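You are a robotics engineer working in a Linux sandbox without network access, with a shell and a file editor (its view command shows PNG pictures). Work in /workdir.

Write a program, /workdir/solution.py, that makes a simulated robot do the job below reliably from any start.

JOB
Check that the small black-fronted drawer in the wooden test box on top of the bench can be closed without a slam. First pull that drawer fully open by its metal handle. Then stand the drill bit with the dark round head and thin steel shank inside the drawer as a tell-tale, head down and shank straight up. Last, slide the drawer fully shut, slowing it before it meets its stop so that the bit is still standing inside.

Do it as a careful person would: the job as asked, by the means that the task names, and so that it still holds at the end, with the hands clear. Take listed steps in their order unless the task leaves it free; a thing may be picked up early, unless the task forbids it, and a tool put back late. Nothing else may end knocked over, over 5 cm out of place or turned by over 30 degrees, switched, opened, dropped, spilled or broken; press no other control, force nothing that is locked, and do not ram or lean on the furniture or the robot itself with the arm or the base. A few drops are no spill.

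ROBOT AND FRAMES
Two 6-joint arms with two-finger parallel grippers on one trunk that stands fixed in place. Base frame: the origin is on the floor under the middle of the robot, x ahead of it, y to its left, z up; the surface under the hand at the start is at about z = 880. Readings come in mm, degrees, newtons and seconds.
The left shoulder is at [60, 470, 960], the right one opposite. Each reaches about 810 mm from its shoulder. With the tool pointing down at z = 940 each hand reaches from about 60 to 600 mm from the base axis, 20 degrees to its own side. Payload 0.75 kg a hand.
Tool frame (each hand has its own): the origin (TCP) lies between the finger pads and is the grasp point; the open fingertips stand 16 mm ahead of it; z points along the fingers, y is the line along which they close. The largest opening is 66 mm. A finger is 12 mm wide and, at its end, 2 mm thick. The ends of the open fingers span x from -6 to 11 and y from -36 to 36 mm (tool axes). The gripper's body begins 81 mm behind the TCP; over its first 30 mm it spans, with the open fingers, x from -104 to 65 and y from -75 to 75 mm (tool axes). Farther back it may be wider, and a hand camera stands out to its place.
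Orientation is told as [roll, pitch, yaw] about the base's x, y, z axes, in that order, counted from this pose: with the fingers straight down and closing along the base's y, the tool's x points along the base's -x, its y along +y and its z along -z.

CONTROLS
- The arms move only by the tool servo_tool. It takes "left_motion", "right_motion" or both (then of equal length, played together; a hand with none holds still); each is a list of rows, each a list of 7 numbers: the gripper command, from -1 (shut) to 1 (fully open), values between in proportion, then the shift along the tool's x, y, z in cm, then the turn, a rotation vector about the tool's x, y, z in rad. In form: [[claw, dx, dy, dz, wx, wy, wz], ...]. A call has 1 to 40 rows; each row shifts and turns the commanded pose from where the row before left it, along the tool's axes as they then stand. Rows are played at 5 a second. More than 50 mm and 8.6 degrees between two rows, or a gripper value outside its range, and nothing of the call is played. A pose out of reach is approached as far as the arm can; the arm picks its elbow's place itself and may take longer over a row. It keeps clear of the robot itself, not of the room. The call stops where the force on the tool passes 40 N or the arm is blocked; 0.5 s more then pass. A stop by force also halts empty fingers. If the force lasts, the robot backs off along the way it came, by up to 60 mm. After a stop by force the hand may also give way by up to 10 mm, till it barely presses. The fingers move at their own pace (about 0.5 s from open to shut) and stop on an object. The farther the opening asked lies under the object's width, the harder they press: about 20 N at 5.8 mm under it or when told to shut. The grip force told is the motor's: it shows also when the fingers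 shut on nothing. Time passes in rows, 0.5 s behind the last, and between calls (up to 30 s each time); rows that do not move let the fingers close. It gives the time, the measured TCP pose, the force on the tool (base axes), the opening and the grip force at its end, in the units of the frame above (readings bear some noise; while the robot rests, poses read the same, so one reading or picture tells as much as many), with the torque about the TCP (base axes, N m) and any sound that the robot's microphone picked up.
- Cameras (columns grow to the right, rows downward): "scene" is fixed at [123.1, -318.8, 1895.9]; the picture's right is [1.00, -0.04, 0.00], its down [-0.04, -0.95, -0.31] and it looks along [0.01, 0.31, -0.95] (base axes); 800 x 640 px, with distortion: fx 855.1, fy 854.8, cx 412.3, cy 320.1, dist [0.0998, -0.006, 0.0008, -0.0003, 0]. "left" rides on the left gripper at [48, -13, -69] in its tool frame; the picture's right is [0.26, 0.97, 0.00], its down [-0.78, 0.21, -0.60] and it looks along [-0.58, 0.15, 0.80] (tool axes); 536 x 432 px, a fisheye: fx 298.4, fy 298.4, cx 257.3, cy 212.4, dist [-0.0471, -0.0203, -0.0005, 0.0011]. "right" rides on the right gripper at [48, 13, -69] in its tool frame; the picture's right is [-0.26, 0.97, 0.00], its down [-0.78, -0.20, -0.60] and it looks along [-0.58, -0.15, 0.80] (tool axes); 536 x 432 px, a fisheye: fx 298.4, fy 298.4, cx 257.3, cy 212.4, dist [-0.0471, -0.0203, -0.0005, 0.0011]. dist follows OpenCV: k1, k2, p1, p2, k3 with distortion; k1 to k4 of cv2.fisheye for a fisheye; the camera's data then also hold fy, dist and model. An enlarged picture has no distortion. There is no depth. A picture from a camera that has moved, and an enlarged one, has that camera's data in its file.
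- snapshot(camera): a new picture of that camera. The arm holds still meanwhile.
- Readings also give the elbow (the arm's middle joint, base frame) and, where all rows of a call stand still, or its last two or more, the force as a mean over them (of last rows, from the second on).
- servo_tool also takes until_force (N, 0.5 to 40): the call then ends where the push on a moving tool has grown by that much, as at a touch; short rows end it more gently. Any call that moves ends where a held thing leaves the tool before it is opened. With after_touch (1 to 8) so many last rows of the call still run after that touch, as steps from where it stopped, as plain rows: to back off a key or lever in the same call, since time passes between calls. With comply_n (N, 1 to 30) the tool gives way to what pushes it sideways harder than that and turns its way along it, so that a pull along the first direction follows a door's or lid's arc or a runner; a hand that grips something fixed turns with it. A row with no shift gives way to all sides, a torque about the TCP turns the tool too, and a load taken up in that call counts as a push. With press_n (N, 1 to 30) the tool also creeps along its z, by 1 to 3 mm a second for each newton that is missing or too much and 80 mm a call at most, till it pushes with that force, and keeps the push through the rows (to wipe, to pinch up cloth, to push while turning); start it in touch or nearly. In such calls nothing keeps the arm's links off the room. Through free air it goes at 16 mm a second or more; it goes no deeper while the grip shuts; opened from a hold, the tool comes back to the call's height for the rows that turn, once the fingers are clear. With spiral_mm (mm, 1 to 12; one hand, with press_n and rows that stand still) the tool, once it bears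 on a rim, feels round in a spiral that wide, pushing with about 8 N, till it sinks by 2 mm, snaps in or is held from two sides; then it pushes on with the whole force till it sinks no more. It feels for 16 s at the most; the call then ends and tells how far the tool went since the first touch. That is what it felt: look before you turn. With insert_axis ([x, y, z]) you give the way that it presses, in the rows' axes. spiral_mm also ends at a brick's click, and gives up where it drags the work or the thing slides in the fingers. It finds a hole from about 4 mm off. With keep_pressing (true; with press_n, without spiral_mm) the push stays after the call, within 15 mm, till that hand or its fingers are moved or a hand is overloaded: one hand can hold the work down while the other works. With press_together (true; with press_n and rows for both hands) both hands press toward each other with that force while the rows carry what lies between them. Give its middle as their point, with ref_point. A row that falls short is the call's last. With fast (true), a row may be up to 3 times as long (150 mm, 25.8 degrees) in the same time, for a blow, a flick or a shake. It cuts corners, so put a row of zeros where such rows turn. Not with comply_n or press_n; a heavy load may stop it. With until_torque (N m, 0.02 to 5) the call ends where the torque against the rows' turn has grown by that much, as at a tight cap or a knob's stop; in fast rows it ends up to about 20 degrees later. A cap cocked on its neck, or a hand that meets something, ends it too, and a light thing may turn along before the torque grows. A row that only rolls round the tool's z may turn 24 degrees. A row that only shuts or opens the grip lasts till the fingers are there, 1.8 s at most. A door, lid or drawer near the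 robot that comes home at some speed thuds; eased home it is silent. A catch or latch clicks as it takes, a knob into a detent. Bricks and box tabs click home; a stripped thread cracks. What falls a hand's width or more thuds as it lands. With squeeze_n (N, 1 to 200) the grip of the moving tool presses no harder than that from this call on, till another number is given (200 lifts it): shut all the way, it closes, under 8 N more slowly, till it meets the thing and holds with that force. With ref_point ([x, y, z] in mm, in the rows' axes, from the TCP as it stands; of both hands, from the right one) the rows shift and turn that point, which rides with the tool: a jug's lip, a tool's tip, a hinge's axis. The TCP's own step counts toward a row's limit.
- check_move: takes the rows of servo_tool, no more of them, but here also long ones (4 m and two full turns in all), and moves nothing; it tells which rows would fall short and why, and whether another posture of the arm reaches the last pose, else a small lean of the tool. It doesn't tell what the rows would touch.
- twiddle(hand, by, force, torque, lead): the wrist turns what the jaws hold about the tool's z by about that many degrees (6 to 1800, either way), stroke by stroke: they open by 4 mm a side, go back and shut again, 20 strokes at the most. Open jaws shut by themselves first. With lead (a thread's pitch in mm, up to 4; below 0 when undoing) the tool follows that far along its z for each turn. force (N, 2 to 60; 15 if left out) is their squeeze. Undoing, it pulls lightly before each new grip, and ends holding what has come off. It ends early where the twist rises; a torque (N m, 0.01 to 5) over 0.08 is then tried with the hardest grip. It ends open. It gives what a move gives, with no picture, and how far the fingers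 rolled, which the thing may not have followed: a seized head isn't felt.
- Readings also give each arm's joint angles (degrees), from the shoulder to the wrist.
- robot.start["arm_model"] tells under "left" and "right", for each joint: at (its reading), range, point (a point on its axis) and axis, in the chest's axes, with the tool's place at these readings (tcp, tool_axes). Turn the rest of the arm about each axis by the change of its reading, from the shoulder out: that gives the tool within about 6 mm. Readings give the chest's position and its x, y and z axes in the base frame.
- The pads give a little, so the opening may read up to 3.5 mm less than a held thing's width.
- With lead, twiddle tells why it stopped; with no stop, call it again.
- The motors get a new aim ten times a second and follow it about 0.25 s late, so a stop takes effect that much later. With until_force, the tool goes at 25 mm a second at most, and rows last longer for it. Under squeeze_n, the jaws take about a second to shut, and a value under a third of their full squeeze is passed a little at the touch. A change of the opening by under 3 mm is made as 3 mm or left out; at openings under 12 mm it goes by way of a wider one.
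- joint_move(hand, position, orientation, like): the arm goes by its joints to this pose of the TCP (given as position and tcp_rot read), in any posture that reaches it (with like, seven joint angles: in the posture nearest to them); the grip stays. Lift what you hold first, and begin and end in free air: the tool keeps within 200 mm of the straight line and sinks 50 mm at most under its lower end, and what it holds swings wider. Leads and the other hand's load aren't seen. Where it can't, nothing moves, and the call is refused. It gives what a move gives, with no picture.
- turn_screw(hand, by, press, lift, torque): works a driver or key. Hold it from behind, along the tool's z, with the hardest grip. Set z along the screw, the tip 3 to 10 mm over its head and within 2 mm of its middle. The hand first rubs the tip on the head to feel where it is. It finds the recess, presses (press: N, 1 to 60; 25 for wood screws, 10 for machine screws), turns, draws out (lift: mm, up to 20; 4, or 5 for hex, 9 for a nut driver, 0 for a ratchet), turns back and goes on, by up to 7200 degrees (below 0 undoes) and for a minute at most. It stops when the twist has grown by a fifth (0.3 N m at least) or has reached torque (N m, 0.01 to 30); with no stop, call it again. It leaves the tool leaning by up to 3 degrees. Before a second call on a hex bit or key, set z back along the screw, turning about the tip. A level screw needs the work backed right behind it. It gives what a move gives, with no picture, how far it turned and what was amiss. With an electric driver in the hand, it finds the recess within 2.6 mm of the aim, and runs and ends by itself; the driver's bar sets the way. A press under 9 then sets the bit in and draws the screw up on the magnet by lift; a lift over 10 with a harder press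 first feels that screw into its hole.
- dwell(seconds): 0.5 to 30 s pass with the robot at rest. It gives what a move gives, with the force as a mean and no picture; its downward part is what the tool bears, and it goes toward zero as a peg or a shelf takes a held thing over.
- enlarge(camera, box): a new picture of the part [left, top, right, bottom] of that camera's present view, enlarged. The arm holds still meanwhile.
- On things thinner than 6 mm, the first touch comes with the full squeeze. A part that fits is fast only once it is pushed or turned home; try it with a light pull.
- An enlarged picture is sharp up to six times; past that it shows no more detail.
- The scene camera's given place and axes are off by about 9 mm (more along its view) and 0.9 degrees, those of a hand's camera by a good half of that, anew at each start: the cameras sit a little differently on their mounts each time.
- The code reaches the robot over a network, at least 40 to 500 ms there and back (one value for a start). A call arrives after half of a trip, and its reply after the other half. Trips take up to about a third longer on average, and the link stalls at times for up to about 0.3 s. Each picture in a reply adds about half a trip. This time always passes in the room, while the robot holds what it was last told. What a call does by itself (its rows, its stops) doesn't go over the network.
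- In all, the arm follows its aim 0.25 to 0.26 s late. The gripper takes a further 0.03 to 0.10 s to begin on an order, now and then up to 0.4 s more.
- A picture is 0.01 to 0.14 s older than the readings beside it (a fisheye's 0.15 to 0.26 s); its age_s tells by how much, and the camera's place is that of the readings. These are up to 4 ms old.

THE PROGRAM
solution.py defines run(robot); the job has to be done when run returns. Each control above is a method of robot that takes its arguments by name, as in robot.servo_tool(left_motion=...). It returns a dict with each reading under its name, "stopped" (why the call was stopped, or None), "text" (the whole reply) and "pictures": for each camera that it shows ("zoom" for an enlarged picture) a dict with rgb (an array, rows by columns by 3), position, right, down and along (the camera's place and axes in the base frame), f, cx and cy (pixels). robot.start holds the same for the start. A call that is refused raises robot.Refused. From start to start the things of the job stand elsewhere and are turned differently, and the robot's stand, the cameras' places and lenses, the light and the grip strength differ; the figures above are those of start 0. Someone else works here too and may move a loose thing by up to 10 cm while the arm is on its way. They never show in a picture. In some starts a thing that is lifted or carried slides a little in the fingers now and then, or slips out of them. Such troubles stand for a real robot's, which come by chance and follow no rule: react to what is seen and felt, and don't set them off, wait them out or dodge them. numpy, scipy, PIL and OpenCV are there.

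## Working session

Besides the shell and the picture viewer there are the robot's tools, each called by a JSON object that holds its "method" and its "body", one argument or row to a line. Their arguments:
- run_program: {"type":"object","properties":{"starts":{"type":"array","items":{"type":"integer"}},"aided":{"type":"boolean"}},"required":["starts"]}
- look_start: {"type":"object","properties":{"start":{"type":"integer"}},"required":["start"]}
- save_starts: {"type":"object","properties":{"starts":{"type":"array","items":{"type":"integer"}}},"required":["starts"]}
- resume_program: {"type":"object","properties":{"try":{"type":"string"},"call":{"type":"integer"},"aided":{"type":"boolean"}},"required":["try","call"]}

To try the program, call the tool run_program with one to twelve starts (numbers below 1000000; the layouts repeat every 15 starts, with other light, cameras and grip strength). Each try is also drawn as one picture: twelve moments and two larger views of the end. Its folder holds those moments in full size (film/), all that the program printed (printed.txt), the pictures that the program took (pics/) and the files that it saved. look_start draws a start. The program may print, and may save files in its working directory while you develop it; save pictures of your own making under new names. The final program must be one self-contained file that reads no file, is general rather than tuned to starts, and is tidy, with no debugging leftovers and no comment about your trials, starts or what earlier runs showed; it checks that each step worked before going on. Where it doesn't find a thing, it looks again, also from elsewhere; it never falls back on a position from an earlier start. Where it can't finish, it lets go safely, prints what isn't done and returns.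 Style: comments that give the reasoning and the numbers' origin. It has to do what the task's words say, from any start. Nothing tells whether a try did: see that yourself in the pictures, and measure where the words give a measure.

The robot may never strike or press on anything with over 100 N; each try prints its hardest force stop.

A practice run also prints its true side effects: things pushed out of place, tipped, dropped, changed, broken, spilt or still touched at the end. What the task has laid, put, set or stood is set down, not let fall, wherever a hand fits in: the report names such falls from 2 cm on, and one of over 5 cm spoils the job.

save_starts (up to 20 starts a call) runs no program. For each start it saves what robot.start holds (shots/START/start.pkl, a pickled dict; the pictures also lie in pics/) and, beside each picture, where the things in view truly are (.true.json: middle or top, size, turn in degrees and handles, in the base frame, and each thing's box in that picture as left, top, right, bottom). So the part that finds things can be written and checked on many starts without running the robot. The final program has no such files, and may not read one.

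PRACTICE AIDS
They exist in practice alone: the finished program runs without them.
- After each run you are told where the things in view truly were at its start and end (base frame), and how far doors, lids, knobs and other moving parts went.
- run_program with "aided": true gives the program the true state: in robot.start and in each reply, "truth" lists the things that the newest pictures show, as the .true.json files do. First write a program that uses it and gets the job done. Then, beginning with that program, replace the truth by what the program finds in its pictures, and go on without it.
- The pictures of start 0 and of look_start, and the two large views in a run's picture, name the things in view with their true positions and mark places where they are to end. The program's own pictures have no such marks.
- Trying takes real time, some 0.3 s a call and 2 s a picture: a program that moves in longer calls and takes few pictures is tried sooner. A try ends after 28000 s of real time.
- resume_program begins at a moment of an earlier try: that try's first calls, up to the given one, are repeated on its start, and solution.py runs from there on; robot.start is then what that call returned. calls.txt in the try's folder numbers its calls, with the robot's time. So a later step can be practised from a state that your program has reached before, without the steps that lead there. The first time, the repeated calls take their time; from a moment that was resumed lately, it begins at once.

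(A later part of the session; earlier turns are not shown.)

View /workdir/view/a.png

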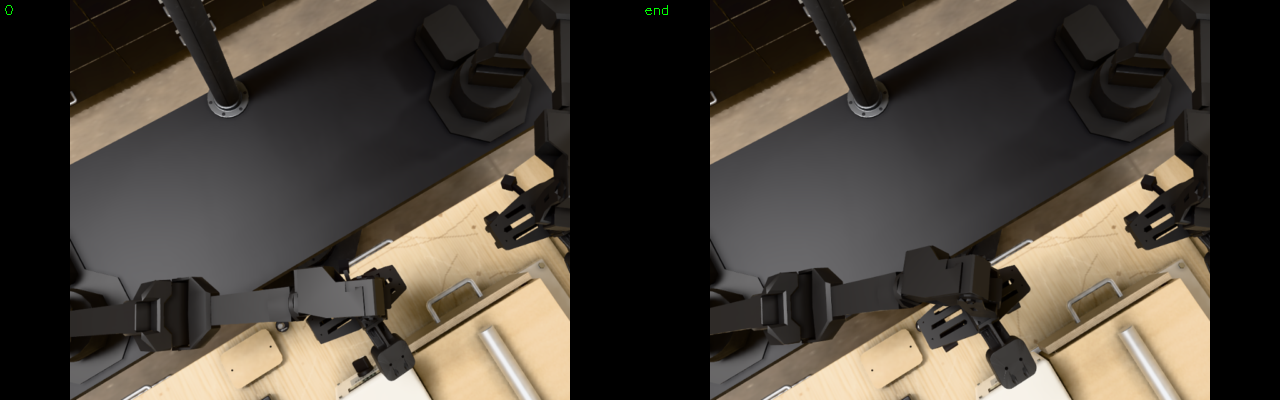

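```bash
cd /workdir && wc -l src/*.py dev/harness.py && cat src/10_vision.py
```

```text
  394 src/10_vision.py
  186 src/20_arm.py
  540 src/30_job.py
   93 dev/harness.py
 1213 total
import itertools
from collections import namedtuple

import cv2
import numpy as np
from scipy.spatial.transform import Rotation

# ---------------------------------------------------------------------------- measures (mm, degrees)
# The drawer's frame has its origin in the middle of the handle's bar, x into the box, y left, z up.
# The sizes of drawer, bit, fingers and bench machines were measured in camera pictures.
BENCH_Z = 880                    # given; only a first guess, every grasp is aimed by a close picture
HANDLE_Z = 68                    # the bar over the bench
FRONT_X, FRONT_Y, FRONT_Z = 35, 124.7, 49.7     # face of the black front, its half width and half height
BAR_RADIUS, LEG_Y = 4.7, 45
TRAVEL = 220                     # from shut to the runners' stop
FLOOR_Z, WALL_Z, WALL_Y = -29, 35, 94           # the tray's floor, top and inner face of its side walls
HEAD_RADIUS, HEAD_HEIGHT, SHANK_RADIUS, BIT_LENGTH = 12.9, 14, 4.9, 69
LYING_SLOPE = 8.3                # a fallen bit rests on its head's rim and its tip
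OPEN_GAP = 66
X, Y, Z = np.eye(3)


# ---------------------------------------------------------------------------- geometry
def norm(v):
    return np.linalg.norm(v, axis=-1)


def unit(v):
    return v / (norm(v)[..., None] + 1e-9)


def turn(vector):
    return Rotation.from_rotvec(np.asarray(vector, float), degrees=True).as_matrix()


def turn_of(matrix):
    return Rotation.from_matrix(matrix).as_rotvec(degrees=True)


def angle(a, b):
    return np.degrees(np.arccos(np.clip(unit(a) @ unit(b), -1, 1)))


def swing(a, b):
    """The smallest turn that takes the direction a to b."""
    return turn(unit(np.cross(a, b)) * angle(a, b))


def heading_of(v):
    return np.degrees(np.arctan2(v[..., 1], v[..., 0]))


def wrap(degrees):
    return (degrees + 180) % 360 - 180


def grid(*ranges):
    return np.stack(np.meshgrid(*ranges, indexing="ij"), axis=-1).reshape(-1, len(ranges)).astype(float)


# ---------------------------------------------------------------------------- pictures
class View:
    """A fisheye picture with its camera's place; pixels that show nothing of the room are NaN."""

    def __init__(self, picture, eye, axes):
        self.eye, self.axes = eye, axes
        self.focal = np.array([picture["f"], picture["fy"]])
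        self.centre = np.array([picture["cx"], picture["cy"]])
        self.dist = picture["dist"]
        self.image = cv2.GaussianBlur(picture["rgb"].astype(np.float32), (0, 0), 0.7)
        rows, cols = np.indices(self.image.shape[:2])
        # The lens's circle of light ends at about 55 degrees.
        self.image[np.hypot(cols - self.centre[0], rows - self.centre[1]) > 0.96 * self.focal[0]] = np.nan

    def pixel(self, points):
        seen = (points - self.eye) @ self.axes
        side = norm(seen[..., :2]) + 1e-9
        a = np.minimum(np.arctan2(side, seen[..., 2]), 1.4)
        k, s = self.dist, a * a
        radius = a * (1 + s * (k[0] + s * (k[1] + s * (k[2] + s * k[3]))))
        return seen[..., :2] * (radius / side)[..., None] * self.focal + self.centre

    def colour(self, pixels):
        table = np.zeros((pixels.size // 2000 + 1, 1000, 2), np.float32)    # remap takes only short rows
        table.flat[:pixels.size] = pixels.ravel()
        colours = cv2.remap(self.image, table, None, cv2.INTER_LINEAR, borderValue=(np.nan,) * 3)
        return colours.reshape(-1, 3)[:pixels.size // 2].reshape(*pixels.shape[:-1], 3)

    def lightness(self, points):
        """On a log scale, so that differences do not depend on the exposure."""
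        return np.log(self.colour(self.pixel(points)).mean(axis=-1) + 15)

    def hide_fingers(self, tcp, axes, gap):
        mask = np.zeros(self.image.shape[:2], np.uint8)
        for side in (-1, 1):
            points = finger_points(gap, side)
            outline = self.pixel(points[points[:, 2] >= -60] @ axes.T + tcp)        # the rest lies behind the camera
            cv2.fillConvexPoly(mask, cv2.convexHull(outline.astype(np.int32)), 1)
        self.image[cv2.dilate(mask, np.ones((7, 7), np.uint8)) > 0] = np.nan


# A thing's outline is a table of samples on its edges. Each row holds a point, the edge's direction, the
# way to its lighter side, and whether that side is sure to be lighter (else any change of colour counts).
def edge(a, b, light, count, sure=True):
    a, b = np.array(a, float), np.array(b, float)
    points = a + (b - a) * ((np.arange(count) + 0.5) / count)[:, None]
    return np.hstack([points, np.tile([*unit(b - a), *light, sure], (count, 1))])


def rod(a, b, radius, eye, count, outside, sure=True):
    """The two flanks of a round rod as seen from the eye; outside is 1 for a dark rod, -1 for a light one."""
    a, b = np.array(a, float), np.array(b, float)
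    along = unit(b - a)
    to_eye = eye - a - along * ((eye - a) @ along)
    near = radius / max(norm(to_eye), 1.01 * radius)
    flanks = [near * unit(to_eye) + side * np.sqrt(1 - near ** 2) * np.cross(along, unit(to_eye)) for side in (-1, 1)]
    return np.vstack([edge(a + radius * out, b + radius * out, outside * out, count, sure) for out in flanks])


def rim(height, radius, facing, eye, count, sure):
    """That part of an upright cylinder's top (facing 1) or bottom rim (-1) that bounds it as seen from the eye."""
    a = np.linspace(0, 2 * np.pi, count, endpoint=False)
    out = np.stack([np.cos(a), np.sin(a), 0 * a], axis=1)
    points = radius * out + height * Z
    bounds = (((eye - points) * out).sum(axis=1) > 0) != (facing * (eye[2] - height) > 0)
    return np.hstack([points, np.cross(Z, out), unit(out + facing * Z), np.full((count, 1), sure)])[bounds]


def trace(view, edges, place, axes):
    """Where the edges lie in the picture for one pose or many, and the ways along and across them."""
    points, ahead, light = (edges[:, i:i + 3] @ np.swapaxes(axes, -1, -2) for i in (0, 3, 6))
    points = points + place[..., None, :]
    pixels = view.pixel(points)
    along = unit(view.pixel(points + ahead) - pixels)
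    across = along[..., ::-1] * [1, -1]
    across *= np.sign((across * (view.pixel(points + light) - pixels)).sum(axis=-1))[..., None]
    return pixels, along, across


def colour_step(light, dark, sure):
    """The rise from dark to light, and the level that it has to be measured against."""
    change = light - dark
    rise = np.where(sure, change.mean(axis=-1), np.sqrt((change ** 2).mean(axis=-1)))
    return np.nan_to_num(rise), np.nan_to_num((light + dark).mean(axis=-1)) / 2 + 25


def support(view, edges, places, axes, width, enough):
    """How well each of many poses explains the picture; faint edges count like strong ones from enough on."""
    pixels, _, across = trace(view, edges, places, axes)
    rise, level = colour_step(view.colour(pixels + width * across), view.colour(pixels - width * across), edges[:, 9] > 0)
    return np.tanh(rise / level / enough).mean(axis=-1)


def match(view, edges, place, axes, reach):
    """Looks up to reach pixels across each edge sample for the nearest clear step of colour."""
    pixels, along, across = trace(view, edges, place, axes)
    offsets = np.arange(-reach - 1.5, reach + 1.6, 0.5)
    line = pixels[:, None] + offsets[:, None] * across[:, None]
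    profile = sum(view.colour(line + d * along[:, None]) for d in (-1.5, 0, 1.5)) / 3
    middle = len(offsets) // 2
    visible = np.isfinite(profile[:, middle - 4:middle + 5]).all(axis=(1, 2))
    rise, level = colour_step(profile[:, 4:], profile[:, :-4], edges[:, 9:] > 0)
    peak = (rise[:, 1:-1] >= rise[:, :-2]) & (rise[:, 1:-1] > rise[:, 2:])
    contrast = np.where(peak, (rise / level)[:, 1:-1], 0)
    offsets = offsets[3:-3]
    enough = np.where(edges[:, 9:] > 0, 0.3, 0.08)
    best = np.argmax(np.minimum(contrast, enough) * (1 - 0.5 * (offsets / reach) ** 2), axis=1)
    n = np.arange(len(best))
    before, top, after = rise[n, best], rise[n, best + 1], rise[n, best + 2]
    found = visible & (contrast[n, best] > 0.04)        # the grain of the picture stays under 4 %
    strength = found * np.minimum(contrast[n, best] / enough[:, 0], 1)
    shift = np.clip(0.25 * (before - after) / np.minimum(before - 2 * top + after, -1e-6), -0.5, 0.5)
    offset = offsets[best] + shift
    return pixels + offset[:, None] * across, across, offset, strength, visible


class Fit:
    """The pose at which an outline lies on the picture's edges.

    outline(eye) gives the edges as seen from a point in the thing's own frame. The fit begins at the given pose,
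    searches with one reach after the other, and is held near prior by slack (3 x mm, 3 x degrees).
    """

    def __init__(self, view, outline, place, axes, slack, reaches, prior=None):
        place0, axes0 = prior or (place, axes)
        stiffness = 1 / np.array(slack, float) ** 2
        change = np.concatenate([place - place0, turn_of(axes @ axes0.T)])
        for reach in reaches:
            edges = outline((view.eye - place) @ axes)
            target, across, _, strength, _ = match(view, edges, place, axes, reach)
            for _ in range(4):
                trials = change + np.vstack([np.zeros(6), 0.01 * np.eye(6)])
                points = edges[:, :3] @ np.swapaxes(turn(trials[:, 3:]) @ axes0, 1, 2) + place0 + trials[:, None, :3]
                misses = ((view.pixel(points) - target) * across).sum(axis=-1)
                slope = (misses[1:] - misses[0]) / 0.01
                weighted = slope * (strength > 0) / (1 + (misses[0] / max(0.8, reach / 4)) ** 2)
                change = change - np.linalg.solve(weighted @ slope.T + np.diag(stiffness),
                                                  weighted @ misses[0] + stiffness * change)
            place, axes = place0 + change[:3], turn(change[3:]) @ axes0
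        self.place, self.axes = place, axes
        self.edges = outline((view.eye - place) @ axes)
        _, _, offset, self.strength, self.visible = match(view, self.edges, place, axes, 4)
        # From near, a round thing's facets stand off its outline by some 0.5 mm.
        self.hits = (self.strength > 0) & (np.abs(offset) < max(1.5, 0.5 * view.focal[0] / norm(place - view.eye) + 0.4))

    def share(self, part=slice(None), least=1):
        """The share of a part's visible samples that lie on an edge; at least so many are asked for."""
        return self.hits[part].sum() / max(self.visible[part].sum(), least)

    def clear_share(self, part=slice(None)):
        """The same for a small thing, for which shadows and wood grain might pass: faint edges count less."""
        return (self.hits * self.strength)[part].sum() / max(self.visible[part].sum(), 20)


def best_apart(places, scores, spacing, count):
    """The numbers of the best scores whose places lie apart."""
    picks, scores = [], scores.copy()
    while len(picks) < count and np.isfinite(scores.max()):
        picks.append(np.argmax(scores))
        scores[norm(places - places[picks[-1]]) < spacing] = -np.inf
    return picks


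# ---------------------------------------------------------------------------- the fingers
# Cuts through a finger from tip to root (tool axes): z, from x to x, and from y to y beyond half the opening.
FINGER = np.array([(16, -2, 10, 0, 2), (-29, -25, 17, 3, 24), (-50, -37, 27, 5, 25), (-60, -33, 27, 6, 25),
                   (-81, -22, 22, 6, 25)], float)


def finger_points(gap, side):
    """Points on the four edges of a finger."""
    z = np.array([16, 5, -6, -17, -29, -40, -50, -60, -81.0])
    x0, x1, y0, y1 = (np.interp(-z, -FINGER[:, 0], column) for column in FINGER.T[1:])
    return np.vstack([np.stack([x, side * (y + gap / 2), z], axis=1) for x in (x0, x1) for y in (y0, y1)])


def find_fingers(view):
    """Fits the open black fingers in a view whose camera is given in tool axes."""
    edges = []
    for side in (-1, 1):
        y = side * (OPEN_GAP / 2 + 0.3)
        near, far = (9.2, y, 16), (-1.1, y, 16)
        edges += [edge(near, far, Z, 6), edge(far, (-18.9, y + side * 4.7, -35), -X, 14),
                  edge(near, (16.4, y + side * 16.2, -20), X, 14)]
    edges = np.vstack(edges)
    shifts = grid(*[np.arange(-14, 15, 2)] * 3)         # the mount is off by up to about 12 mm
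    best = shifts[np.argmax(support(view, edges[::2], shifts, np.eye(3), 4, 0.8))]
    return Fit(view, lambda eye: edges, best, np.eye(3), [4, 4, 5, 0.4, 0.4, 0.4], (6, 3, 3), (np.zeros(3), np.eye(3)))


# ---------------------------------------------------------------------------- the drawer's front
def front_outline(eye):
    """The black front within its lighter surroundings, and the bright handle before it."""
    x, y, z = FRONT_X, FRONT_Y, FRONT_Z
    panel = np.vstack([edge((x, 4 - y, s * z), (x, y - 4, s * z), s * Z, 36) for s in (-1, 1)]
                      + [edge((x, s * y, 4 - z), (x, s * y, z - 4), s * Y, 14) for s in (-1, 1)])
    # Seen from steeply above, the bar covers the middle of the lower edge.
    at_bar = panel[:, :3] + (eye - panel[:, :3]) * x / (x - eye[0])
    covered = (np.abs(at_bar[:, 1]) < LEG_Y + 6) & (np.abs(at_bar[:, 2]) < 14)
    legs = [rod((12, s * LEG_Y, 0), (x - 4, s * LEG_Y, 0), BAR_RADIUS - 0.4, eye, 4, -1) for s in (-1, 1)]
    return np.vstack([panel[~covered], rod((0, 12 - LEG_Y, 0), (0, LEG_Y - 12, 0), BAR_RADIUS, eye, 12, -1), *legs])


def fit_front(view, place, axes, doubt):
    """Finds the front within about doubt (mm) of a pose, which may also be askew by some degrees.

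    Several edges run side by side here, and a fit settles on the nearest. So a crowd of poses is bred first:
    the best are changed at random in ever smaller steps.
    """
    chance = np.random.default_rng(0)
    places, turns = place[None], axes[None]
    for step in doubt * 0.6 ** np.arange(1, 7):
        edges = front_outline((view.eye - places[0]) @ turns[0])[::2]
        parents = chance.integers(len(places), size=1500)
        places = np.vstack([places, places[parents] + chance.normal(0, step, (1500, 3))])
        turns = np.vstack([turns, turn(chance.normal(0, 0.3 + step / 8, (1500, 3))) @ turns[parents]])
        width = 1.5 + 0.7 * step * view.focal[0] / norm(place - view.eye)
        best = best_apart(places, support(view, edges, places, turns, width, 0.5), step / 2, 40)
        places, turns = places[best], turns[best]
    poses = [(place, axes), *zip(places[:8], turns)]
    fits = [Fit(view, front_outline, *pose, [10, 10, 10, 3, 3, 3], (5, 3, 3)) for pose in poses]
    fit = max(fits, key=lambda fit: fit.hits.sum())
    panel = fit.edges[:, 0] > FRONT_X - 1
    return fit if fit.share(panel, 30) > 0.8 and fit.share(~panel, 16) > 0.4 else None


def find_front(view, places, yaws):
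    """Tries the places and yaws for a dark panel of the front's size, and fits front and handle at the best."""
    border = [(y, s * FRONT_Z, 0, s) for y in np.linspace(-100, 100, 6) for s in (-1, 1)]
    border = np.array(border + [(s * FRONT_Y, z, s, 0) for z in (-25, 25) for s in (-1, 1)])
    points, out = np.insert(border[:, :2], 0, FRONT_X, axis=1), np.insert(border[:, 2:], 0, 0, axis=1)
    turns, scores = turn(np.outer(yaws, Z)), []
    for axes in turns:
        light, dark = (view.lightness((points + d * out) @ axes.T + places[:, None]) for d in (14, -12))
        scores.append(np.nan_to_num(np.clip(light - dark, -1, 1), nan=0.2).mean(axis=1))
    fits = [fit_front(view, places[i], turns[np.argmax(scores, axis=0)[i]], 25)
            for i in best_apart(places, np.max(scores, axis=0), 40, 3)]
    return max(filter(None, fits), key=lambda fit: fit.hits.sum(), default=None)


# ---------------------------------------------------------------------------- the bit
# Its frame has the origin in the middle of the head, and z along the shank.
FOOT = HEAD_HEIGHT / 2
TIP = BIT_LENGTH - FOOT


def head_outline(eye):
    edges = np.vstack([rod(-FOOT * Z, (FOOT - 1) * Z, HEAD_RADIUS, eye, 3, 1),
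                       rim(-FOOT, HEAD_RADIUS - 0.2, -1, eye, 32, True), rim(FOOT - 0.5, HEAD_RADIUS - 0.2, 1, eye, 32, True)])
    # The shank stands before a part of the head's rim, or behind it.
    off_shank = np.abs(edges[:, :3] @ unit(np.cross(Z, eye))) > SHANK_RADIUS + 1.5
    return edges[off_shank | (edges[:, 2] < 0)]


def shank_outline(eye):
    """The steel mirrors the room, so it may be lighter or darker than what lies behind it. Its end shows as a disc."""
    return np.vstack([rod((FOOT + 4) * Z, (TIP - 3) * Z, SHANK_RADIUS, eye, 14, 1, False),
                      rim(TIP - 0.4, SHANK_RADIUS - 0.4, 1, eye, 14, False), rim(TIP - 1, SHANK_RADIUS, -1, eye, 14, False)])


def bit_outline(eye):
    return np.vstack([head_outline(eye), shank_outline(eye)])


# head and shank are the shares of their outlines that the picture bears out.
Bit = namedtuple("Bit", "place axis head shank", defaults=(1, 1))


def fit_head(view, place, axis):
    per_mm = view.focal[0] / norm(place - view.eye)
    reaches = (round(8 * per_mm) + 2, round(2 * per_mm) + 2, 3)
    head = Fit(view, head_outline, place, swing(Z, axis), [15, 15, 15, 3, 3, 3], reaches)
    return Bit(head.place, axis, head.clear_share(), 0)


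def fit_whole(view, place, axes, reach):
    whole = Fit(view, bit_outline, place, axes, [10, 10, 10, 3, 3, 3], (round(reach) + 1, 2))
    on_head = whole.edges[:, 9] > 0
    return Bit(whole.place, whole.axes[:, 2], whole.clear_share(on_head), whole.clear_share(~on_head))


def fit_shank(view, head):
    """Swings the shank up to 15 degrees off the head's axis, to where both its flanks show."""
    axes = swing(Z, head.axis)
    leans = grid(*[np.arange(-15, 15.1, 1.0)] * 2, [0])
    trials = axes @ turn(leans)
    width = max(1.2, 0.6 * view.focal[0] / norm(head.place + TIP * head.axis - view.eye))   # half a step, in pixels
    scores = support(view, shank_outline((view.eye - head.place) @ axes), head.place, trials, width, 0.12)
    return fit_whole(view, head.place, trials[np.argmax(scores - 0.05 * (norm(leans) / 15) ** 2)], width)


def fit_standing(view, place, axis):
    head = fit_head(view, place, axis)
    swung = fit_shank(view, head)
    # Beside something as dark the head's fit may run off, so the given pose is tried as a whole, too.
    reach = 2 * view.focal[0] / norm(place - view.eye) + 1
    bit = max(swung, fit_whole(view, place, swing(Z, axis), reach), key=likeness)
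    # In some light the shank can't be told from the wood that it mirrors; then the head alone counts.
    return bit if bit.shank > 0.7 and bit.head > head.head - 0.07 else head._replace(shank=min(swung.shank, 0.7))


def fit_lying(view, place, headings):
    """Fits a fallen bit whose shank points about along one of the headings."""
    axes = turn(np.outer(headings, Z)) @ turn(LYING_SLOPE * Y) @ X
    bit = max((fit_shank(view, fit_head(view, place, axis)) for axis in axes), key=likeness)
    # The picture gives the line on which the tip is seen, and the slope tells where on that line it is.
    sight = bit.place + TIP * bit.axis - view.eye
    tip = view.eye + sight * (bit.place[2] + TIP * axes[0, 2] - view.eye[2]) / sight[2]
    return bit._replace(axis=unit(tip - bit.place))


def lies(bit):
    return bit.axis[2] < 0.7


def likeness(bit):
    """Above 1 for the true bit: its head shows all round, or the shank makes up for what is hidden of it."""
    return bit.head + 0.4 * bit.shank


def dark_spots(view, places, count):
    """Those of the places that look most like a dark spot of the head's size with light all round it."""
    sight = unit(places - view.eye)
    side = unit(np.cross(sight, view.axes[:, 1]))
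    a = np.linspace(0, 2 * np.pi, 12, endpoint=False)[:, None]
    circle = np.cos(a) * side[:, None] + np.sin(a) * np.cross(sight, side)[:, None]
    inner = np.nan_to_num(view.lightness(places[:, None] + 7 * circle), nan=6)
    outer = np.nan_to_num(view.lightness(places[:, None] + 21 * circle), nan=0)
    # A third of either ring may fall on the shank, or on something dark close by.
    inner, outer = np.sort(inner, axis=1)[:, :8], np.sort(outer, axis=1)[:, 4:]
    scores = (outer[:, 0] + outer.mean(axis=1) - inner[:, -1] - inner.mean(axis=1)) / 2
    return [places[i] for i in best_apart(places, scores, 25, count) if scores[i] > 0.35]
```

```bash
cd /workdir && cat src/20_arm.py; cat dev/harness.py; cat dev/build.sh
```

```text
# ---------------------------------------------------------------------------- the arms
class Trouble(Exception):
    """A step did not work."""


class Stopped(Trouble):
    """The robot ended a move by itself."""


SHOULDERS = {"left": np.array([60, 470, 960.0]), "right": np.array([60, -470, 960.0])}
TOOL_DOWN = np.diag([-1.0, 1.0, -1.0])
WRIST_BACK = 200                 # from the TCP to the wrist's middle
STRETCH = 582                    # upper arm and forearm measure 606 together; the elbow must stay a little bent


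def leaning(heading, tilt, side=0):
    """Tool axes with the fingers tilted from straight down toward a heading; they close level unless leant aside."""
    turns = [turn(np.multiply.outer(*pair)) for pair in ((heading, Z), (side, X), (tilt, -Y))]
    return turns[0] @ turns[1] @ turns[2] @ TOOL_DOWN


def camera_pose(picture):
    return np.array(picture["position"], float), np.array([picture[k] for k in ("right", "down", "along")], float).T


class Arm:
    """One arm with its camera. aim is the commanded pose; place and axes are where the soft joints got to."""

    def __init__(self, robot, name):
        self.robot, self.name = robot, name
        self.skew = np.eye(3)           # how the tool truly stands to its reading
        self.read(robot.start)
        self.aim, self.aim_axes, self.asked_gap = self.place, self.axes, OPEN_GAP
        picture = robot.start["pictures"][name]
        eye, axes = camera_pose(picture)
        self.told_mount = self.mount = ((eye - self.place) @ self.axes, self.axes.T @ axes)
        self.mount_share, self.lightest = 0, picture["rgb"]
        self.calibrate(picture)

    def read(self, reply):
        self.place = np.array(reply[self.name + "_position"], float)
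        rotation = Rotation.from_euler("xyz", reply[self.name + "_tcp_rot"], degrees=True)
        self.axes = rotation.as_matrix() @ TOOL_DOWN @ self.skew
        self.gap, self.force = reply[self.name + "_finger_gap"], norm(reply[self.name + "_contact_force"])

    def calibrate(self, picture):
        """Finds how the camera truly sits, from its view of the open fingers.

        The black fingers stay put while the room changes behind them, so the lightest of all pictures shows them best.
        """
        self.lightest = np.maximum(self.lightest, picture["rgb"])
        eye, axes = self.told_mount
        fingers = find_fingers(View(dict(picture, rgb=self.lightest), eye, axes))
        if fingers.share() > max(0.6, self.mount_share):
            self.mount, self.mount_share = ((eye - fingers.place) @ fingers.axes, fingers.axes.T @ axes), fingers.share()

    def look(self):
        picture = self.robot.snapshot(camera=self.name)["pictures"][self.name]
        if self.mount_share < 0.95 and self.gap > OPEN_GAP - 1:
            self.calibrate(picture)
        # The camera's told pose gives the tool's at the very moment of the picture.
        eye, axes = camera_pose(picture)
        axes = Rotation.from_matrix(axes @ self.told_mount[1].T).as_matrix()
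        self.place, self.axes = eye - axes @ self.told_mount[0], axes @ self.skew
        view = View(picture, self.place + self.axes @ self.mount[0], self.axes @ self.mount[1])
        view.hide_fingers(self.place, self.axes, self.gap)
        return view

    def true_up(self, fit, axes):
        """Corrects the wrist's readings by a seen thing whose true axes are known; gives where that thing then is."""
        correction = axes @ fit.axes.T
        change = self.axes.T @ correction @ self.axes
        self.skew, self.axes, self.aim_axes = self.skew @ change, self.axes @ change, self.aim_axes @ change
        return self.place + correction @ (fit.place - self.place)

    def go(self, place=None, axes=None, gap=None, speed=140):
        """Moves the aim in a straight line (speed in mm/s), and waits till the arm has followed."""
        place = self.aim if place is None else np.array(place, float)
        axes = self.aim_axes if axes is None else axes
        self.asked_gap = self.asked_gap if gap is None else gap
        claw = 2 * self.asked_gap / OPEN_GAP - 1
        shift = self.skew @ self.aim_axes.T @ (place - self.aim)
        spin = self.skew @ turn_of(self.aim_axes.T @ axes)
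        count = int(np.ceil(max(5 * norm(shift) / speed, norm(spin) / 6, 1)))       # 5 rows a second
        rows = [[claw, *(shift / count / 10 @ turn(spin * i / count)), *np.radians(spin / count)]
                for i in range(count)] + [[claw] + [0] * 6]
        for i in range(0, len(rows), 40):
            reply = self.robot.servo_tool(**{self.name + "_motion": np.array(rows[i:i + 40], float).tolist()})
            self.read(reply)
            if reply["stopped"]:
                self.aim, self.aim_axes = self.place, self.axes
                raise Stopped(reply["stopped"])
        self.aim, self.aim_axes = place, axes

    def lower_to(self, place, axes, gap=None, speed=70):
        """For a move downward: the joints' friction leaves the hand some 7 mm over its aim."""
        self.go(place - 7 * Z, axes, gap, speed)

    def bring(self, place, axes=None, speed=40, within=3.0):
        """Brings the hand itself to the place: the aim leads it by as much as it trails now.

        Only for moves that go on the way of the last one, since a joint that turns round first sticks.
        """
        for _ in range(3):
            self.go(self.aim + place - self.place, axes, speed=speed)
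            miss = norm(place - self.place)
            if miss < within:
                break
            if miss > 9:        # more than friction ever leaves
                raise Trouble(f"something is in the {self.name} hand's way")

    def lag(self, way):
        return (self.aim - self.place) @ way

    def feel(self, way, limit):
        """Creeps on along a way that the hand is moving already, till it meets something; tells whether it did.

        The force reading is mostly friction, but the arm is a spring of about 1.5 N/mm: a hand that falls
        6 mm further behind its aim than it was presses with some 9 N. That push is then taken back.
        """
        lags = [self.lag(way)] * 2
        for _ in range(int(limit / 2.5)):
            try:
                self.go(self.aim + 2.5 * way, speed=8)
            except Stopped:
                return True
            push = self.lag(way) - np.median(lags)
            # Where the arm is stiffer, the reading nears the robot's own limit of 40 N sooner.
            if push > 6 or (push > 3.5 and self.force > 32):
                self.go(self.aim - push * way, speed=15)
                return True
            lags.append(self.lag(way))
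        return False

    def withdraw(self, distance):
        """Backs off along the fingers; the aim rises first, as the shoulder sticks for about 15 mm."""
        self.go(self.aim + max(0, 8 - self.lag(Z)) * Z, speed=40)
        self.go(self.aim - distance * self.aim_axes[:, 2], speed=50)


# ---------------------------------------------------------------------------- room for the hand
def box_points(low, high):
    points = grid(*[np.linspace(a, b, int((b - a) / 16) + 2) for a, b in zip(low, high)])
    return points[((points == low) | (points == high)).sum(axis=1) >= 2]


def right_hand_points(gap):
    """Points on the edges of the fingers, their rail, the motor, the camera and the wrist (tool axes)."""
    boxes = [((-32, -75, -104), (30, 75, -81)), ((-110, -22, -150), (-55, 22, -98)),
             ((42, 4, -88), (64, 22, -66)), ((-25, -30, -225), (25, 30, -104))]
    return np.vstack([finger_points(gap, -1), finger_points(gap, 1)] + [box_points(*box) for box in boxes])


# What stands fixed on the bench, as boxes in the shut drawer's frame.
MACHINES = [((44, -130, -68), (345, 130, 66)),          # test box
            ((40, -262, -68), (140, -138, 115)),        # runner tester
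            ((18, -215, 15), (40, -185, 45)),           # its knob
            ((29, -207, -35), (40, -193, -21)),         # its button
            ((-10, -565, -68), (270, -375, -38)),       # foot of the press
            ((72, -530, -38), (230, -435, 450)),        # its ram, head and lever
            ((-30, -680, -68), (80, -580, 62)),         # heater
            ((-135, 236, -68), (400, 256, 600))]        # partition


def drawer_boxes(out):
    """Handle, front and side walls of the drawer, when it stands out so far."""
    boxes = [((-5, -50, -5), (FRONT_X, 50, 5)), ((FRONT_X, -FRONT_Y, -FRONT_Z), (50, FRONT_Y, FRONT_Z)),
             ((50, WALL_Y, -38), (310, WALL_Y + 7, WALL_Z)), ((50, -WALL_Y - 7, -38), (310, -WALL_Y, WALL_Z))]
    return [(low - out * X, high - out * X) for low, high in np.array(boxes, float)]


def clearance(tcps, axes, gap, boxes, doubt):
    """The right hand's least distance to the boxes for many poses, if these may lie sideways by doubt."""
    points = right_hand_points(gap) @ np.swapaxes(axes, 1, 2) + tcps[:, None]
    least = np.full(len(tcps), np.inf)
    for low, high in boxes:
        beyond = np.maximum(low - points, points - high) - doubt * (X + Y)
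        least = np.minimum(least, (norm(np.maximum(beyond, 0)) + np.minimum(beyond.max(axis=-1), 0)).min(axis=1))
    return least


def reach_left(tcps, axes, shoulder):
    """How much further the arm could stretch."""
    return STRETCH - norm(tcps - WRIST_BACK * axes[..., 2] - shoulder)




# ======================= development harness
import pickle, sys, time
np.set_printoptions(suppress=True, precision=1, linewidth=200)
_run = run
LOG = []
_out = open('trace.txt', 'w'); _print = print
def print(*a):
    _print(*a, file=_out, flush=True)
    if str(a[0]).startswith(('Trying', 'Giving', 'While')): _print(str(a[0])[:130])
TRUTH = {}
def _who():
    f = sys._getframe(2); names = []
    while f and len(names) < 3:
        if f.f_code.co_name not in ('call', 'go', '<listcomp>', 'look', '_look', 'run', '_run'): names.append(f.f_code.co_name)
        f = f.f_back
    return '<'.join(names[:2])
class _Robot:
    def __init__(self, robot):
        self._r = robot; self.start = robot.start; self.Refused = robot.Refused; self.n = 0
        self._t(robot.start)
    def _t(self, r):
        for t in r.get('truth') or []: TRUTH[t['name']] = t
    def __getattr__(self, k):
        def call(**kw):
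            self.n += 1
            r = getattr(self._r, k)(**kw); self._t(r); self.last = r
            extra = [l for l in r['text'].split('\n') if 'sound' in l.lower() or 'hear' in l.lower() or 'short' in l.lower() or 'reach' in l.lower()]
            if extra or r.get('stopped'): print('   !!', self.n, r.get('stopped'), extra)
            return r
        return call
_go = Arm.go
def _go2(self, *a, **k):
    who = _who()
    try: _go(self, *a, **k)
    finally:
        r = self.robot.last; self.gf = r[self.name + "_grip_force"]
        print('%3d %s %-24s t%.0f p%s lag%s r%.1f F%s g%.1f f%.0f' % (self.robot.n, self.name[0].upper(), who, r['time_s'], self.place, self.aim - self.place,
              norm(turn_of(self.aim_axes @ self.axes.T)), np.round(r[self.name + '_contact_force']).astype(int), self.gap, self.gf))
Arm.go = _go2
_look0 = Arm.look
def _look(self):
    v = _look0(self); r = self.robot.last; pic = dict(r['pictures'][self.name])
    pic['rgb'] = cv2.imencode('.png', pic['rgb'])[1]
    LOG.append(dict(n=self.robot.n, hand=self.name, who=_who(), pic=pic, eye=v.eye, axes=v.axes, place=self.place, tool=self.axes, gap=self.gap, truth=r.get('truth'), fits=[], share=self.mount_share))
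    return v
Arm.look = _look
_ff = fit_front
def fit_front(*a, **k):
    f = _ff(*a, **k)
    if f and LOG:
        LOG[-1]['fits'].append(('front', f.place, f.axes, f.edges, f.hits, f.visible))
        H = np.array(TRUTH['test drawer']['handles'][0]) if 'test drawer' in TRUTH else 0
        pn = f.edges[:, 0] > FRONT_X - 1
        print('%3d   front err%s rot%s panel %d/%d handle %d/%d' % (LOG[-1]['n'], f.place - H, turn_of(f.axes), f.hits[pn].sum(), f.visible[pn].sum(), f.hits[~pn].sum(), f.visible[~pn].sum()), 'test drawer' in TRUTH and TRUTH['test drawer']['now'])
    else: print('      front none')
    return f
_tu = Arm.true_up
def _tu2(self, *a):
    p = _tu(self, *a); H = np.array(TRUTH['test drawer']['handles'][0]) if 'test drawer' in TRUTH else 0
    print('      trued %s err%s skew%s' % (self.name, p - H, turn_of(self.skew))); return p
Arm.true_up = _tu2
def _logged(view, f):
    A = swing(Z, f.axis); E = bit_outline((view.eye - f.place) @ A)
    _, _, o, fd, vis = match(view, E, f.place, A, 4)
    t = TRUTH.get('26 mm cup bit')
    if likeness(f) > 0.85:
        LOG[-1]['fits'].append(('bit', f.place, A, E, (fd > 0) & (np.abs(o) < 2), vis))
        e = f.place + (34.5 - FOOT) * f.axis - (t['centre'] if t else 0)
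        print('%3d   bit err%s ax%s head %.2f shank %.2f' % (LOG[-1]['n'], e, f.axis * 57.3, f.head, f.shank), t and (t['centre'], t['tilt']))
    return f
_fs, _fl = fit_standing, fit_lying
def fit_standing(view, *a): return _logged(view, _fs(view, *a))
def fit_lying(view, *a): return _logged(view, _fl(view, *a))
# forced drops, to practise the recovery: DROP = (number of the carry, fraction of the way)
DROP = None
_carry = Job.carry
def _carry2(self, foot, grip, speed):
    self.carries = getattr(self, 'carries', 0) + 1
    if DROP and self.carries == DROP[0]:
        r = self.right; rng = np.random.default_rng(int(abs(r.place[0]) * 10))
        axes = self.frame @ leaning(grip.heading, grip.tilt)
        place = self.to_base(foot) - axes @ (self.held.place - FOOT * self.held.axis)
        r.go(r.aim + DROP[1] * (place - r.aim) + DROP[2] * Z, axes @ turn([rng.uniform(-8, 8), rng.choice([-1, 1]) * rng.uniform(*DROP[3]), 0]))
        r.go(gap=30); r.go(gap=0); raise Stopped('forced drop')
    return _carry(self, foot, grip, speed)
Job.carry = _carry2
def run(robot):
    try: _run(_Robot(robot))
    except Exception as e:
        import traceback; print(traceback.format_exc()); _print('EXC', repr(e)[:200])
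    finally: pickle.dump(LOG, open('log.pkl', 'wb'))
#!/bin/bash
cd /workdir
if [ "$1" = final ]; then cat src/*.py > solution.py; else cat src/*.py dev/harness.py > solution.py; [ -n "$1" ] && echo "DROP = $1" >> solution.py; fi
python3 -m py_compile solution.py && wc -l solution.py
```

```bash
cd /workdir && sed -n 1,280p src/30_job.py
```

```text
# ---------------------------------------------------------------------------- the job
# The handle is pinched across its bar from 40 degrees off the upright: one finger goes down between bar and
# front, and the camera looks on from the left.
HANDLE_AXES = leaning(0, 40) @ turn(90 * Z)
HANDLE_PINCH = np.array([3, 0, 5.0])      # the middle of the pads (tool axes)
HANDLE_GAP = 44                           # leaves 17 mm beside the bar, and 9 mm between fingertip and front
BIT_PINCH, BIT_GAP = np.array([2, 0, 7.0]), 32
# The lower the shank is pinched, the further it can slide before it is lost. At 36 mm the fingertips
# are still 10 mm over the head; at 52 mm the hand has more room over the tray's walls.
PINCH_HEIGHTS = (36, 44, 52)
LYING_HEIGHT = 46                         # on a lying bit, a finger that leans over the head must still miss it
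TILTS = np.arange(12, 51, 2.0)
MOST_ROLL = 120                           # of the wrist's 175 degrees either way; the way back then never wraps round
LOW, HIGH = 28 - HANDLE_Z, WALL_Z + 22    # the carried bit's foot clears what lies on the bench, and the tray's wall
FREE_SPOT = np.array([-85, -190, -HANDLE_Z])        # on the bench, 43 mm from its edge and beside the drawer's way

# A way to hold the bit, whose foot is at a point of the drawer's frame, at a height on its shank.
Grip = namedtuple("Grip", "rating foot heading tilt height room side", defaults=(0,))


def persist(step, recover, tries):
    """Does a step, and after a trouble recovers and does it anew."""
    for attempt in range(1, tries + 1):
        try:
            if attempt > 1:
                recover()
            return step()
        except Trouble as trouble:
            if attempt == tries:
                raise
            print(f"Trying again: {trouble}.")


class Job:
    def __init__(self, robot):
        self.left, self.right = Arm(robot, "left"), Arm(robot, "right")
        self.frame = None       # the drawer's axes
        # Each arm's readings are off in their own way, so each keeps its own places.
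        self.origin = None      # the shut drawer's handle for the right arm
        self.shut = None        # the same for the left arm
        self.handle = None      # where the handle is now, for the left arm
        self.held = None        # the bit in the right hand's axes, while it is held
        self.picked = None      # the grip with which it was picked up
        self.pivot = None       # the point of the hand's at which its shank is pinched
        self.regrips = 0
        self.was_lying = False  # whether it lay when it was picked up
        self.may_lie = self.was_over_tray = False
        self.letdowns = []      # where a closer look did not show the bit
        self.failed_spots = []  # where it could not be set down

    def to_base(self, points):
        return np.asarray(points, float) @ self.frame.T + self.origin

    def to_drawer(self, points):
        return (points - self.origin) @ self.frame

    @property
    def out(self):
        """How far the drawer stands out."""
        return 0 if self.shut is None else (self.shut - self.handle) @ self.frame[:, 0]

    # ------------------------------------------------------------------------ getting ready
    def draw_hands_back(self):
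        """Brings both hands before the bench's edge, where nothing stands in their way."""
        self.right.go([190, -250, 1090], leaning(0, 15))
        left = self.left
        if left.place[1] > 340:
            # A tall partition may stand between this hand and the box, from about 170 mm before the shoulder
            # on. Turned sideways the hand reaches only 75 mm ahead, so it passes close by the shoulder.
            left.go([115, max(left.place[1] - 130, 340), 1090], leaning(-90, 0))
            left.go([115, 250, 1090], speed=60)

    def find_drawer(self):
        left = self.left
        places = grid(np.arange(280, 600, 10), np.arange(-100, 300, 10), BENCH_Z + HANDLE_Z + np.array([-15, 0, 15]))
        for y, heading, tilt in ((140, 0, 52), (200, -15, 42), (100, 15, 45), (60, -15, 52)):
            left.go([195, y, 1085], leaning(heading, tilt))
            front = find_front(left.look(), places, np.arange(-24, 25, 8))
            if front:
                # The wrist's readings are off by up to 6 degrees, so a smaller skew says that the box stands square.
                yaw = turn_of(front.axes)[2]
                self.frame = turn((yaw if abs(yaw) > 8 else 0) * Z)
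                self.origin = self.handle = left.true_up(front, self.frame)
                return
        raise Trouble("the drawer was not found")

    def take_bearings(self):
        """Shows the front to the right hand, in about the posture in which it will reach into the drawer."""
        right = self.right
        self.left.go([170, 250, 1085])
        for place, heading in (([-110, -90, 70], 45), ([-140, -70, 80], 30)):
            right.go(self.to_base(place), self.frame @ leaning(heading, 30))
            front = fit_front(right.look(), self.origin, self.frame, 35)
            if front:
                self.origin = right.true_up(front, self.frame)
                return
        raise Trouble("the right camera did not find the drawer")

    # ------------------------------------------------------------------------ the drawer
    def see_front(self, doubt):
        front = fit_front(self.left.look(), self.handle, self.frame, doubt)
        if front:
            self.handle = self.left.true_up(front, self.frame)
        return front

    def find_front_again(self):
        """Looks for the front where it should be, then from beside and all along the drawer's way."""
        left = self.left
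        if self.see_front(25):
            return
        places = self.handle + grid(np.arange(-60, 240, 8), [-15, 0, 15], [-15, 0, 15]) @ self.frame.T
        for shift in ([0, 0, 25], [-20, 30, 0]):
            left.go(left.aim + shift)
            front = find_front(left.look(), places, [turn_of(self.frame)[2]])
            if front:
                self.handle = left.true_up(front, self.frame)
                return
        raise Trouble("the drawer's front was not seen from near")

    def handle_pose(self, back):
        axes = self.frame @ HANDLE_AXES
        # From a little below the fingers' line, the bar is seen against the black front.
        return self.handle - axes @ (HANDLE_PINCH + back * Z) - min(back / 4, 10) * Z, axes

    def grip_handle(self):
        """Closes in on the handle and aims anew from a picture at each stop, since the arm's errors change."""
        left = self.left
        left.go(*self.handle_pose(95))
        self.find_front_again()
        left.lower_to(*self.handle_pose(45), gap=HANDLE_GAP)
        self.see_front(8)
        left.lower_to(*self.handle_pose(20), speed=40)
        self.see_front(4)
        if self.shut is None:
            self.shut = self.handle
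        left.bring(*self.handle_pose(0), speed=30)
        left.go(gap=0)
        self.check_handle()

    def check_handle(self):
        if not 3.5 < self.left.gap < 13:        # the 10 mm bar reads 7 to 10 between the soft pads
            raise Trouble("the handle is not in the fingers")
        self.handle = self.left.place + self.left.axes @ HANDLE_PINCH

    def slide(self, goal):
        """Slides the held drawer to the stop at which it stands out by goal, ever more slowly."""
        left, side = self.left, self.frame[:, 1]
        sense = 1 if goal else -1
        way, strain = -sense * self.frame[:, 0], left.lag(side)
        # At 45 mm/s no jolt could tip the bit: with its heavy head that takes about 300 mm/s.
        for short_of, speed in ((160, 45), (115, 45), (70, 45), (30, 30), (10, 12)):
            step = sense * (goal - self.out) - short_of
            if step > 0:
                # Sideways the aim follows where the runners lead the hand.
                left.go(left.aim + step * way - (left.lag(side) - strain) * side, speed=speed)
                self.check_handle()
                if left.lag(way) > 22:
                    left.go(left.aim - 14 * way, speed=20)
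                    raise Trouble("the drawer sticks")
        stopped = left.feel(way, 45)
        self.check_handle()
        if not stopped:
            raise Trouble("the drawer's stop was not felt")

    def let_handle_go(self):
        left = self.left
        if self.handle is not None and norm(left.place - self.handle) < 70:
            left.go(gap=HANDLE_GAP)
            left.withdraw(85)

    def move_drawer(self, goal):
        self.grip_handle()
        self.slide(goal)
        self.let_handle_go()
        self.find_front_again()
        # Pictures of the shut drawer agree to about 1.5 mm; over its whole way the arm's errors change by up to 5 mm.
        if self.out < TRAVEL - 9 if goal else self.out > 3.5:
            raise Trouble(f"the drawer stands out by {self.out:.0f} mm")

    # ------------------------------------------------------------------------ finding the bit
    def watch_bench(self, x=-150, y=-280, heading=0):
        self.right.go(self.to_base([x, y, 140]), self.frame @ leaning(heading, 20), gap=OPEN_GAP)

    def bits_on(self, view, places):
        """What looks like the bit on those of the places that lie near enough to be seen well."""
        spots = dark_spots(view, places[norm(places - view.eye) < 430], 8)
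        # From afar a small lean can't be told from the wrist's error.
        bits = [fit_standing(view, spot, Z)._replace(axis=Z) for spot in spots]
        if self.may_lie:
            bits += [fit_lying(view, spot, np.arange(0, 360, 30)) for spot in spots]
        return bits

    def credit(self, bit):
        """A standing bit looks much like one that lies pointing away, so lying needs the better likeness."""
        return likeness(bit) - 0.15 * lies(bit) - 0.2 * sum(norm(bit.place - place) < 25 for place in self.letdowns)

    def look_into_tray(self):
        """The left hand reaches over the tray best. What it sees is given in the right arm's terms."""
        left = self.left
        waiting = left.aim, left.aim_axes
        left.go(left.aim + 60 * Z)
        left.go(self.shut + self.frame @ [-85, 55, 125], self.frame @ leaning(-90, 15), gap=OPEN_GAP)
        floor = grid(np.arange(-170, 50, 4), np.arange(-WALL_Y, WALL_Y, 4), [FLOOR_Z + FOOT])
        bits = self.bits_on(left.look(), floor @ self.frame.T + self.shut)
        left.go(waiting[0] + 60 * Z, waiting[1])
        left.go(waiting[0])
        return [bit._replace(place=bit.place + self.origin - self.shut) for bit in bits]

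    def find_bit(self):
        """Looks over the bench from one place after the other, and into the tray if the bit has been over it."""
        bench = self.to_base(grid(np.arange(-150, 150, 5), np.arange(-720, 50, 5), [FOOT - HANDLE_Z]))

        bits = []
        for number, lookout in enumerate(((-150, -280, 0), (-150, -480, 0), (-130, -230, 35), (-100, -380, -20))):
            self.watch_bench(*lookout)
            bits += self.bits_on(self.right.look(), bench)
            if number == 0 and self.was_over_tray:
                bits += self.look_into_tray()
            best = max(bits, key=self.credit, default=None)
            if best and self.credit(best) > (1.15 if lies(best) else 1.25):
                break
        if not best or likeness(best) < 1:
            raise Trouble("the bit was not found")
        return best

    def see_bit(self, bit, radius):
        """Finds the bit again near where it was."""
        view = self.right.look()
        near = np.arange(-radius, radius + 1, 3)
        spots = [bit.place] + dark_spots(view, bit.place + grid(near, near, [0]), 3)
        if lies(bit):
            bits = [fit_lying(view, spot, heading_of(bit.axis) + np.array([-15, 0, 15])) for spot in spots]
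        else:
            bits = [fit_standing(view, spot, bit.axis) for spot in spots]
        best = max((seen for seen in bits if norm(seen.place - bit.place) < radius), key=likeness, default=None)
        if not best or likeness(best) < 0.85:
            self.letdowns.append(bit.place)
            raise Trouble("the bit is not where it was seen")
        return best

    # ------------------------------------------------------------------------ choosing the grip
    def outward(self, points):
        """The heading from the right shoulder to points of the drawer's frame."""
        return heading_of(points - self.to_drawer(SHOULDERS["right"]))

    def rate_poses(self, tcps, axes, out):
        """High for a hand that is far from everything, with the elbow bent. Also gives the room itself."""
        room = clearance(tcps, axes, BIT_GAP, MACHINES + drawer_boxes(out), 8)
        strain = np.maximum(16 - reach_left(tcps, axes, self.to_drawer(SHOULDERS["right"])), 0)
        return np.minimum.reduce([room, 6 + room / 3, 11 + room / 12]) - strain ** 2 / 60, room     # more counts ever less

    def upright_grips(self, feet, headings, height, out):
        """For each tilt the best grip of the upright bit among the feet and headings."""
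        foot, heading = np.repeat(feet, len(headings), axis=0), np.tile(headings, len(feet))
        best = []
        for tilt in TILTS:
            axes = leaning(heading, tilt)
            rating, room = self.rate_poses(foot + height * Z - axes @ BIT_PINCH, axes, out)
            rating -= np.abs(heading - self.outward(foot)) / 40 + abs(tilt - 26) / 8
            i = np.argmax(rating)
            best.append(Grip(rating[i], foot[i], heading[i], tilt, height, room[i]))
        return best

    def places_in_tray(self, height):
        spots = grid(np.arange(-125, -49, 15), np.arange(-44, 17, 10), [FLOOR_Z])
        spots = np.array([spot for spot in spots if all(norm(spot - failed) > 20 for failed in self.failed_spots)])
        return self.upright_grips(spots, np.arange(40, 91, 10.0), height, TRAVEL)

    @staticmethod
    def cost_of(askew):
        """A bit set down up to 10 degrees askew just rocks onto its head: it tips only from 33 degrees on."""
        return 0.6 * abs(askew) + 10 * max(abs(askew) - 10, 0)

    def grip_for_standing(self, bit):
        """A low grip that leaves the hand much room both here and in the tray."""
        foot = np.append(self.to_drawer(bit.place)[:2], -HANDLE_Z)

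        def rating(pair):
            low, high = sorted(grip.rating for grip in pair)
            return low + high / 2 - self.cost_of(pair[0].tilt - pair[1].tilt) - pair[0].height / 4
```

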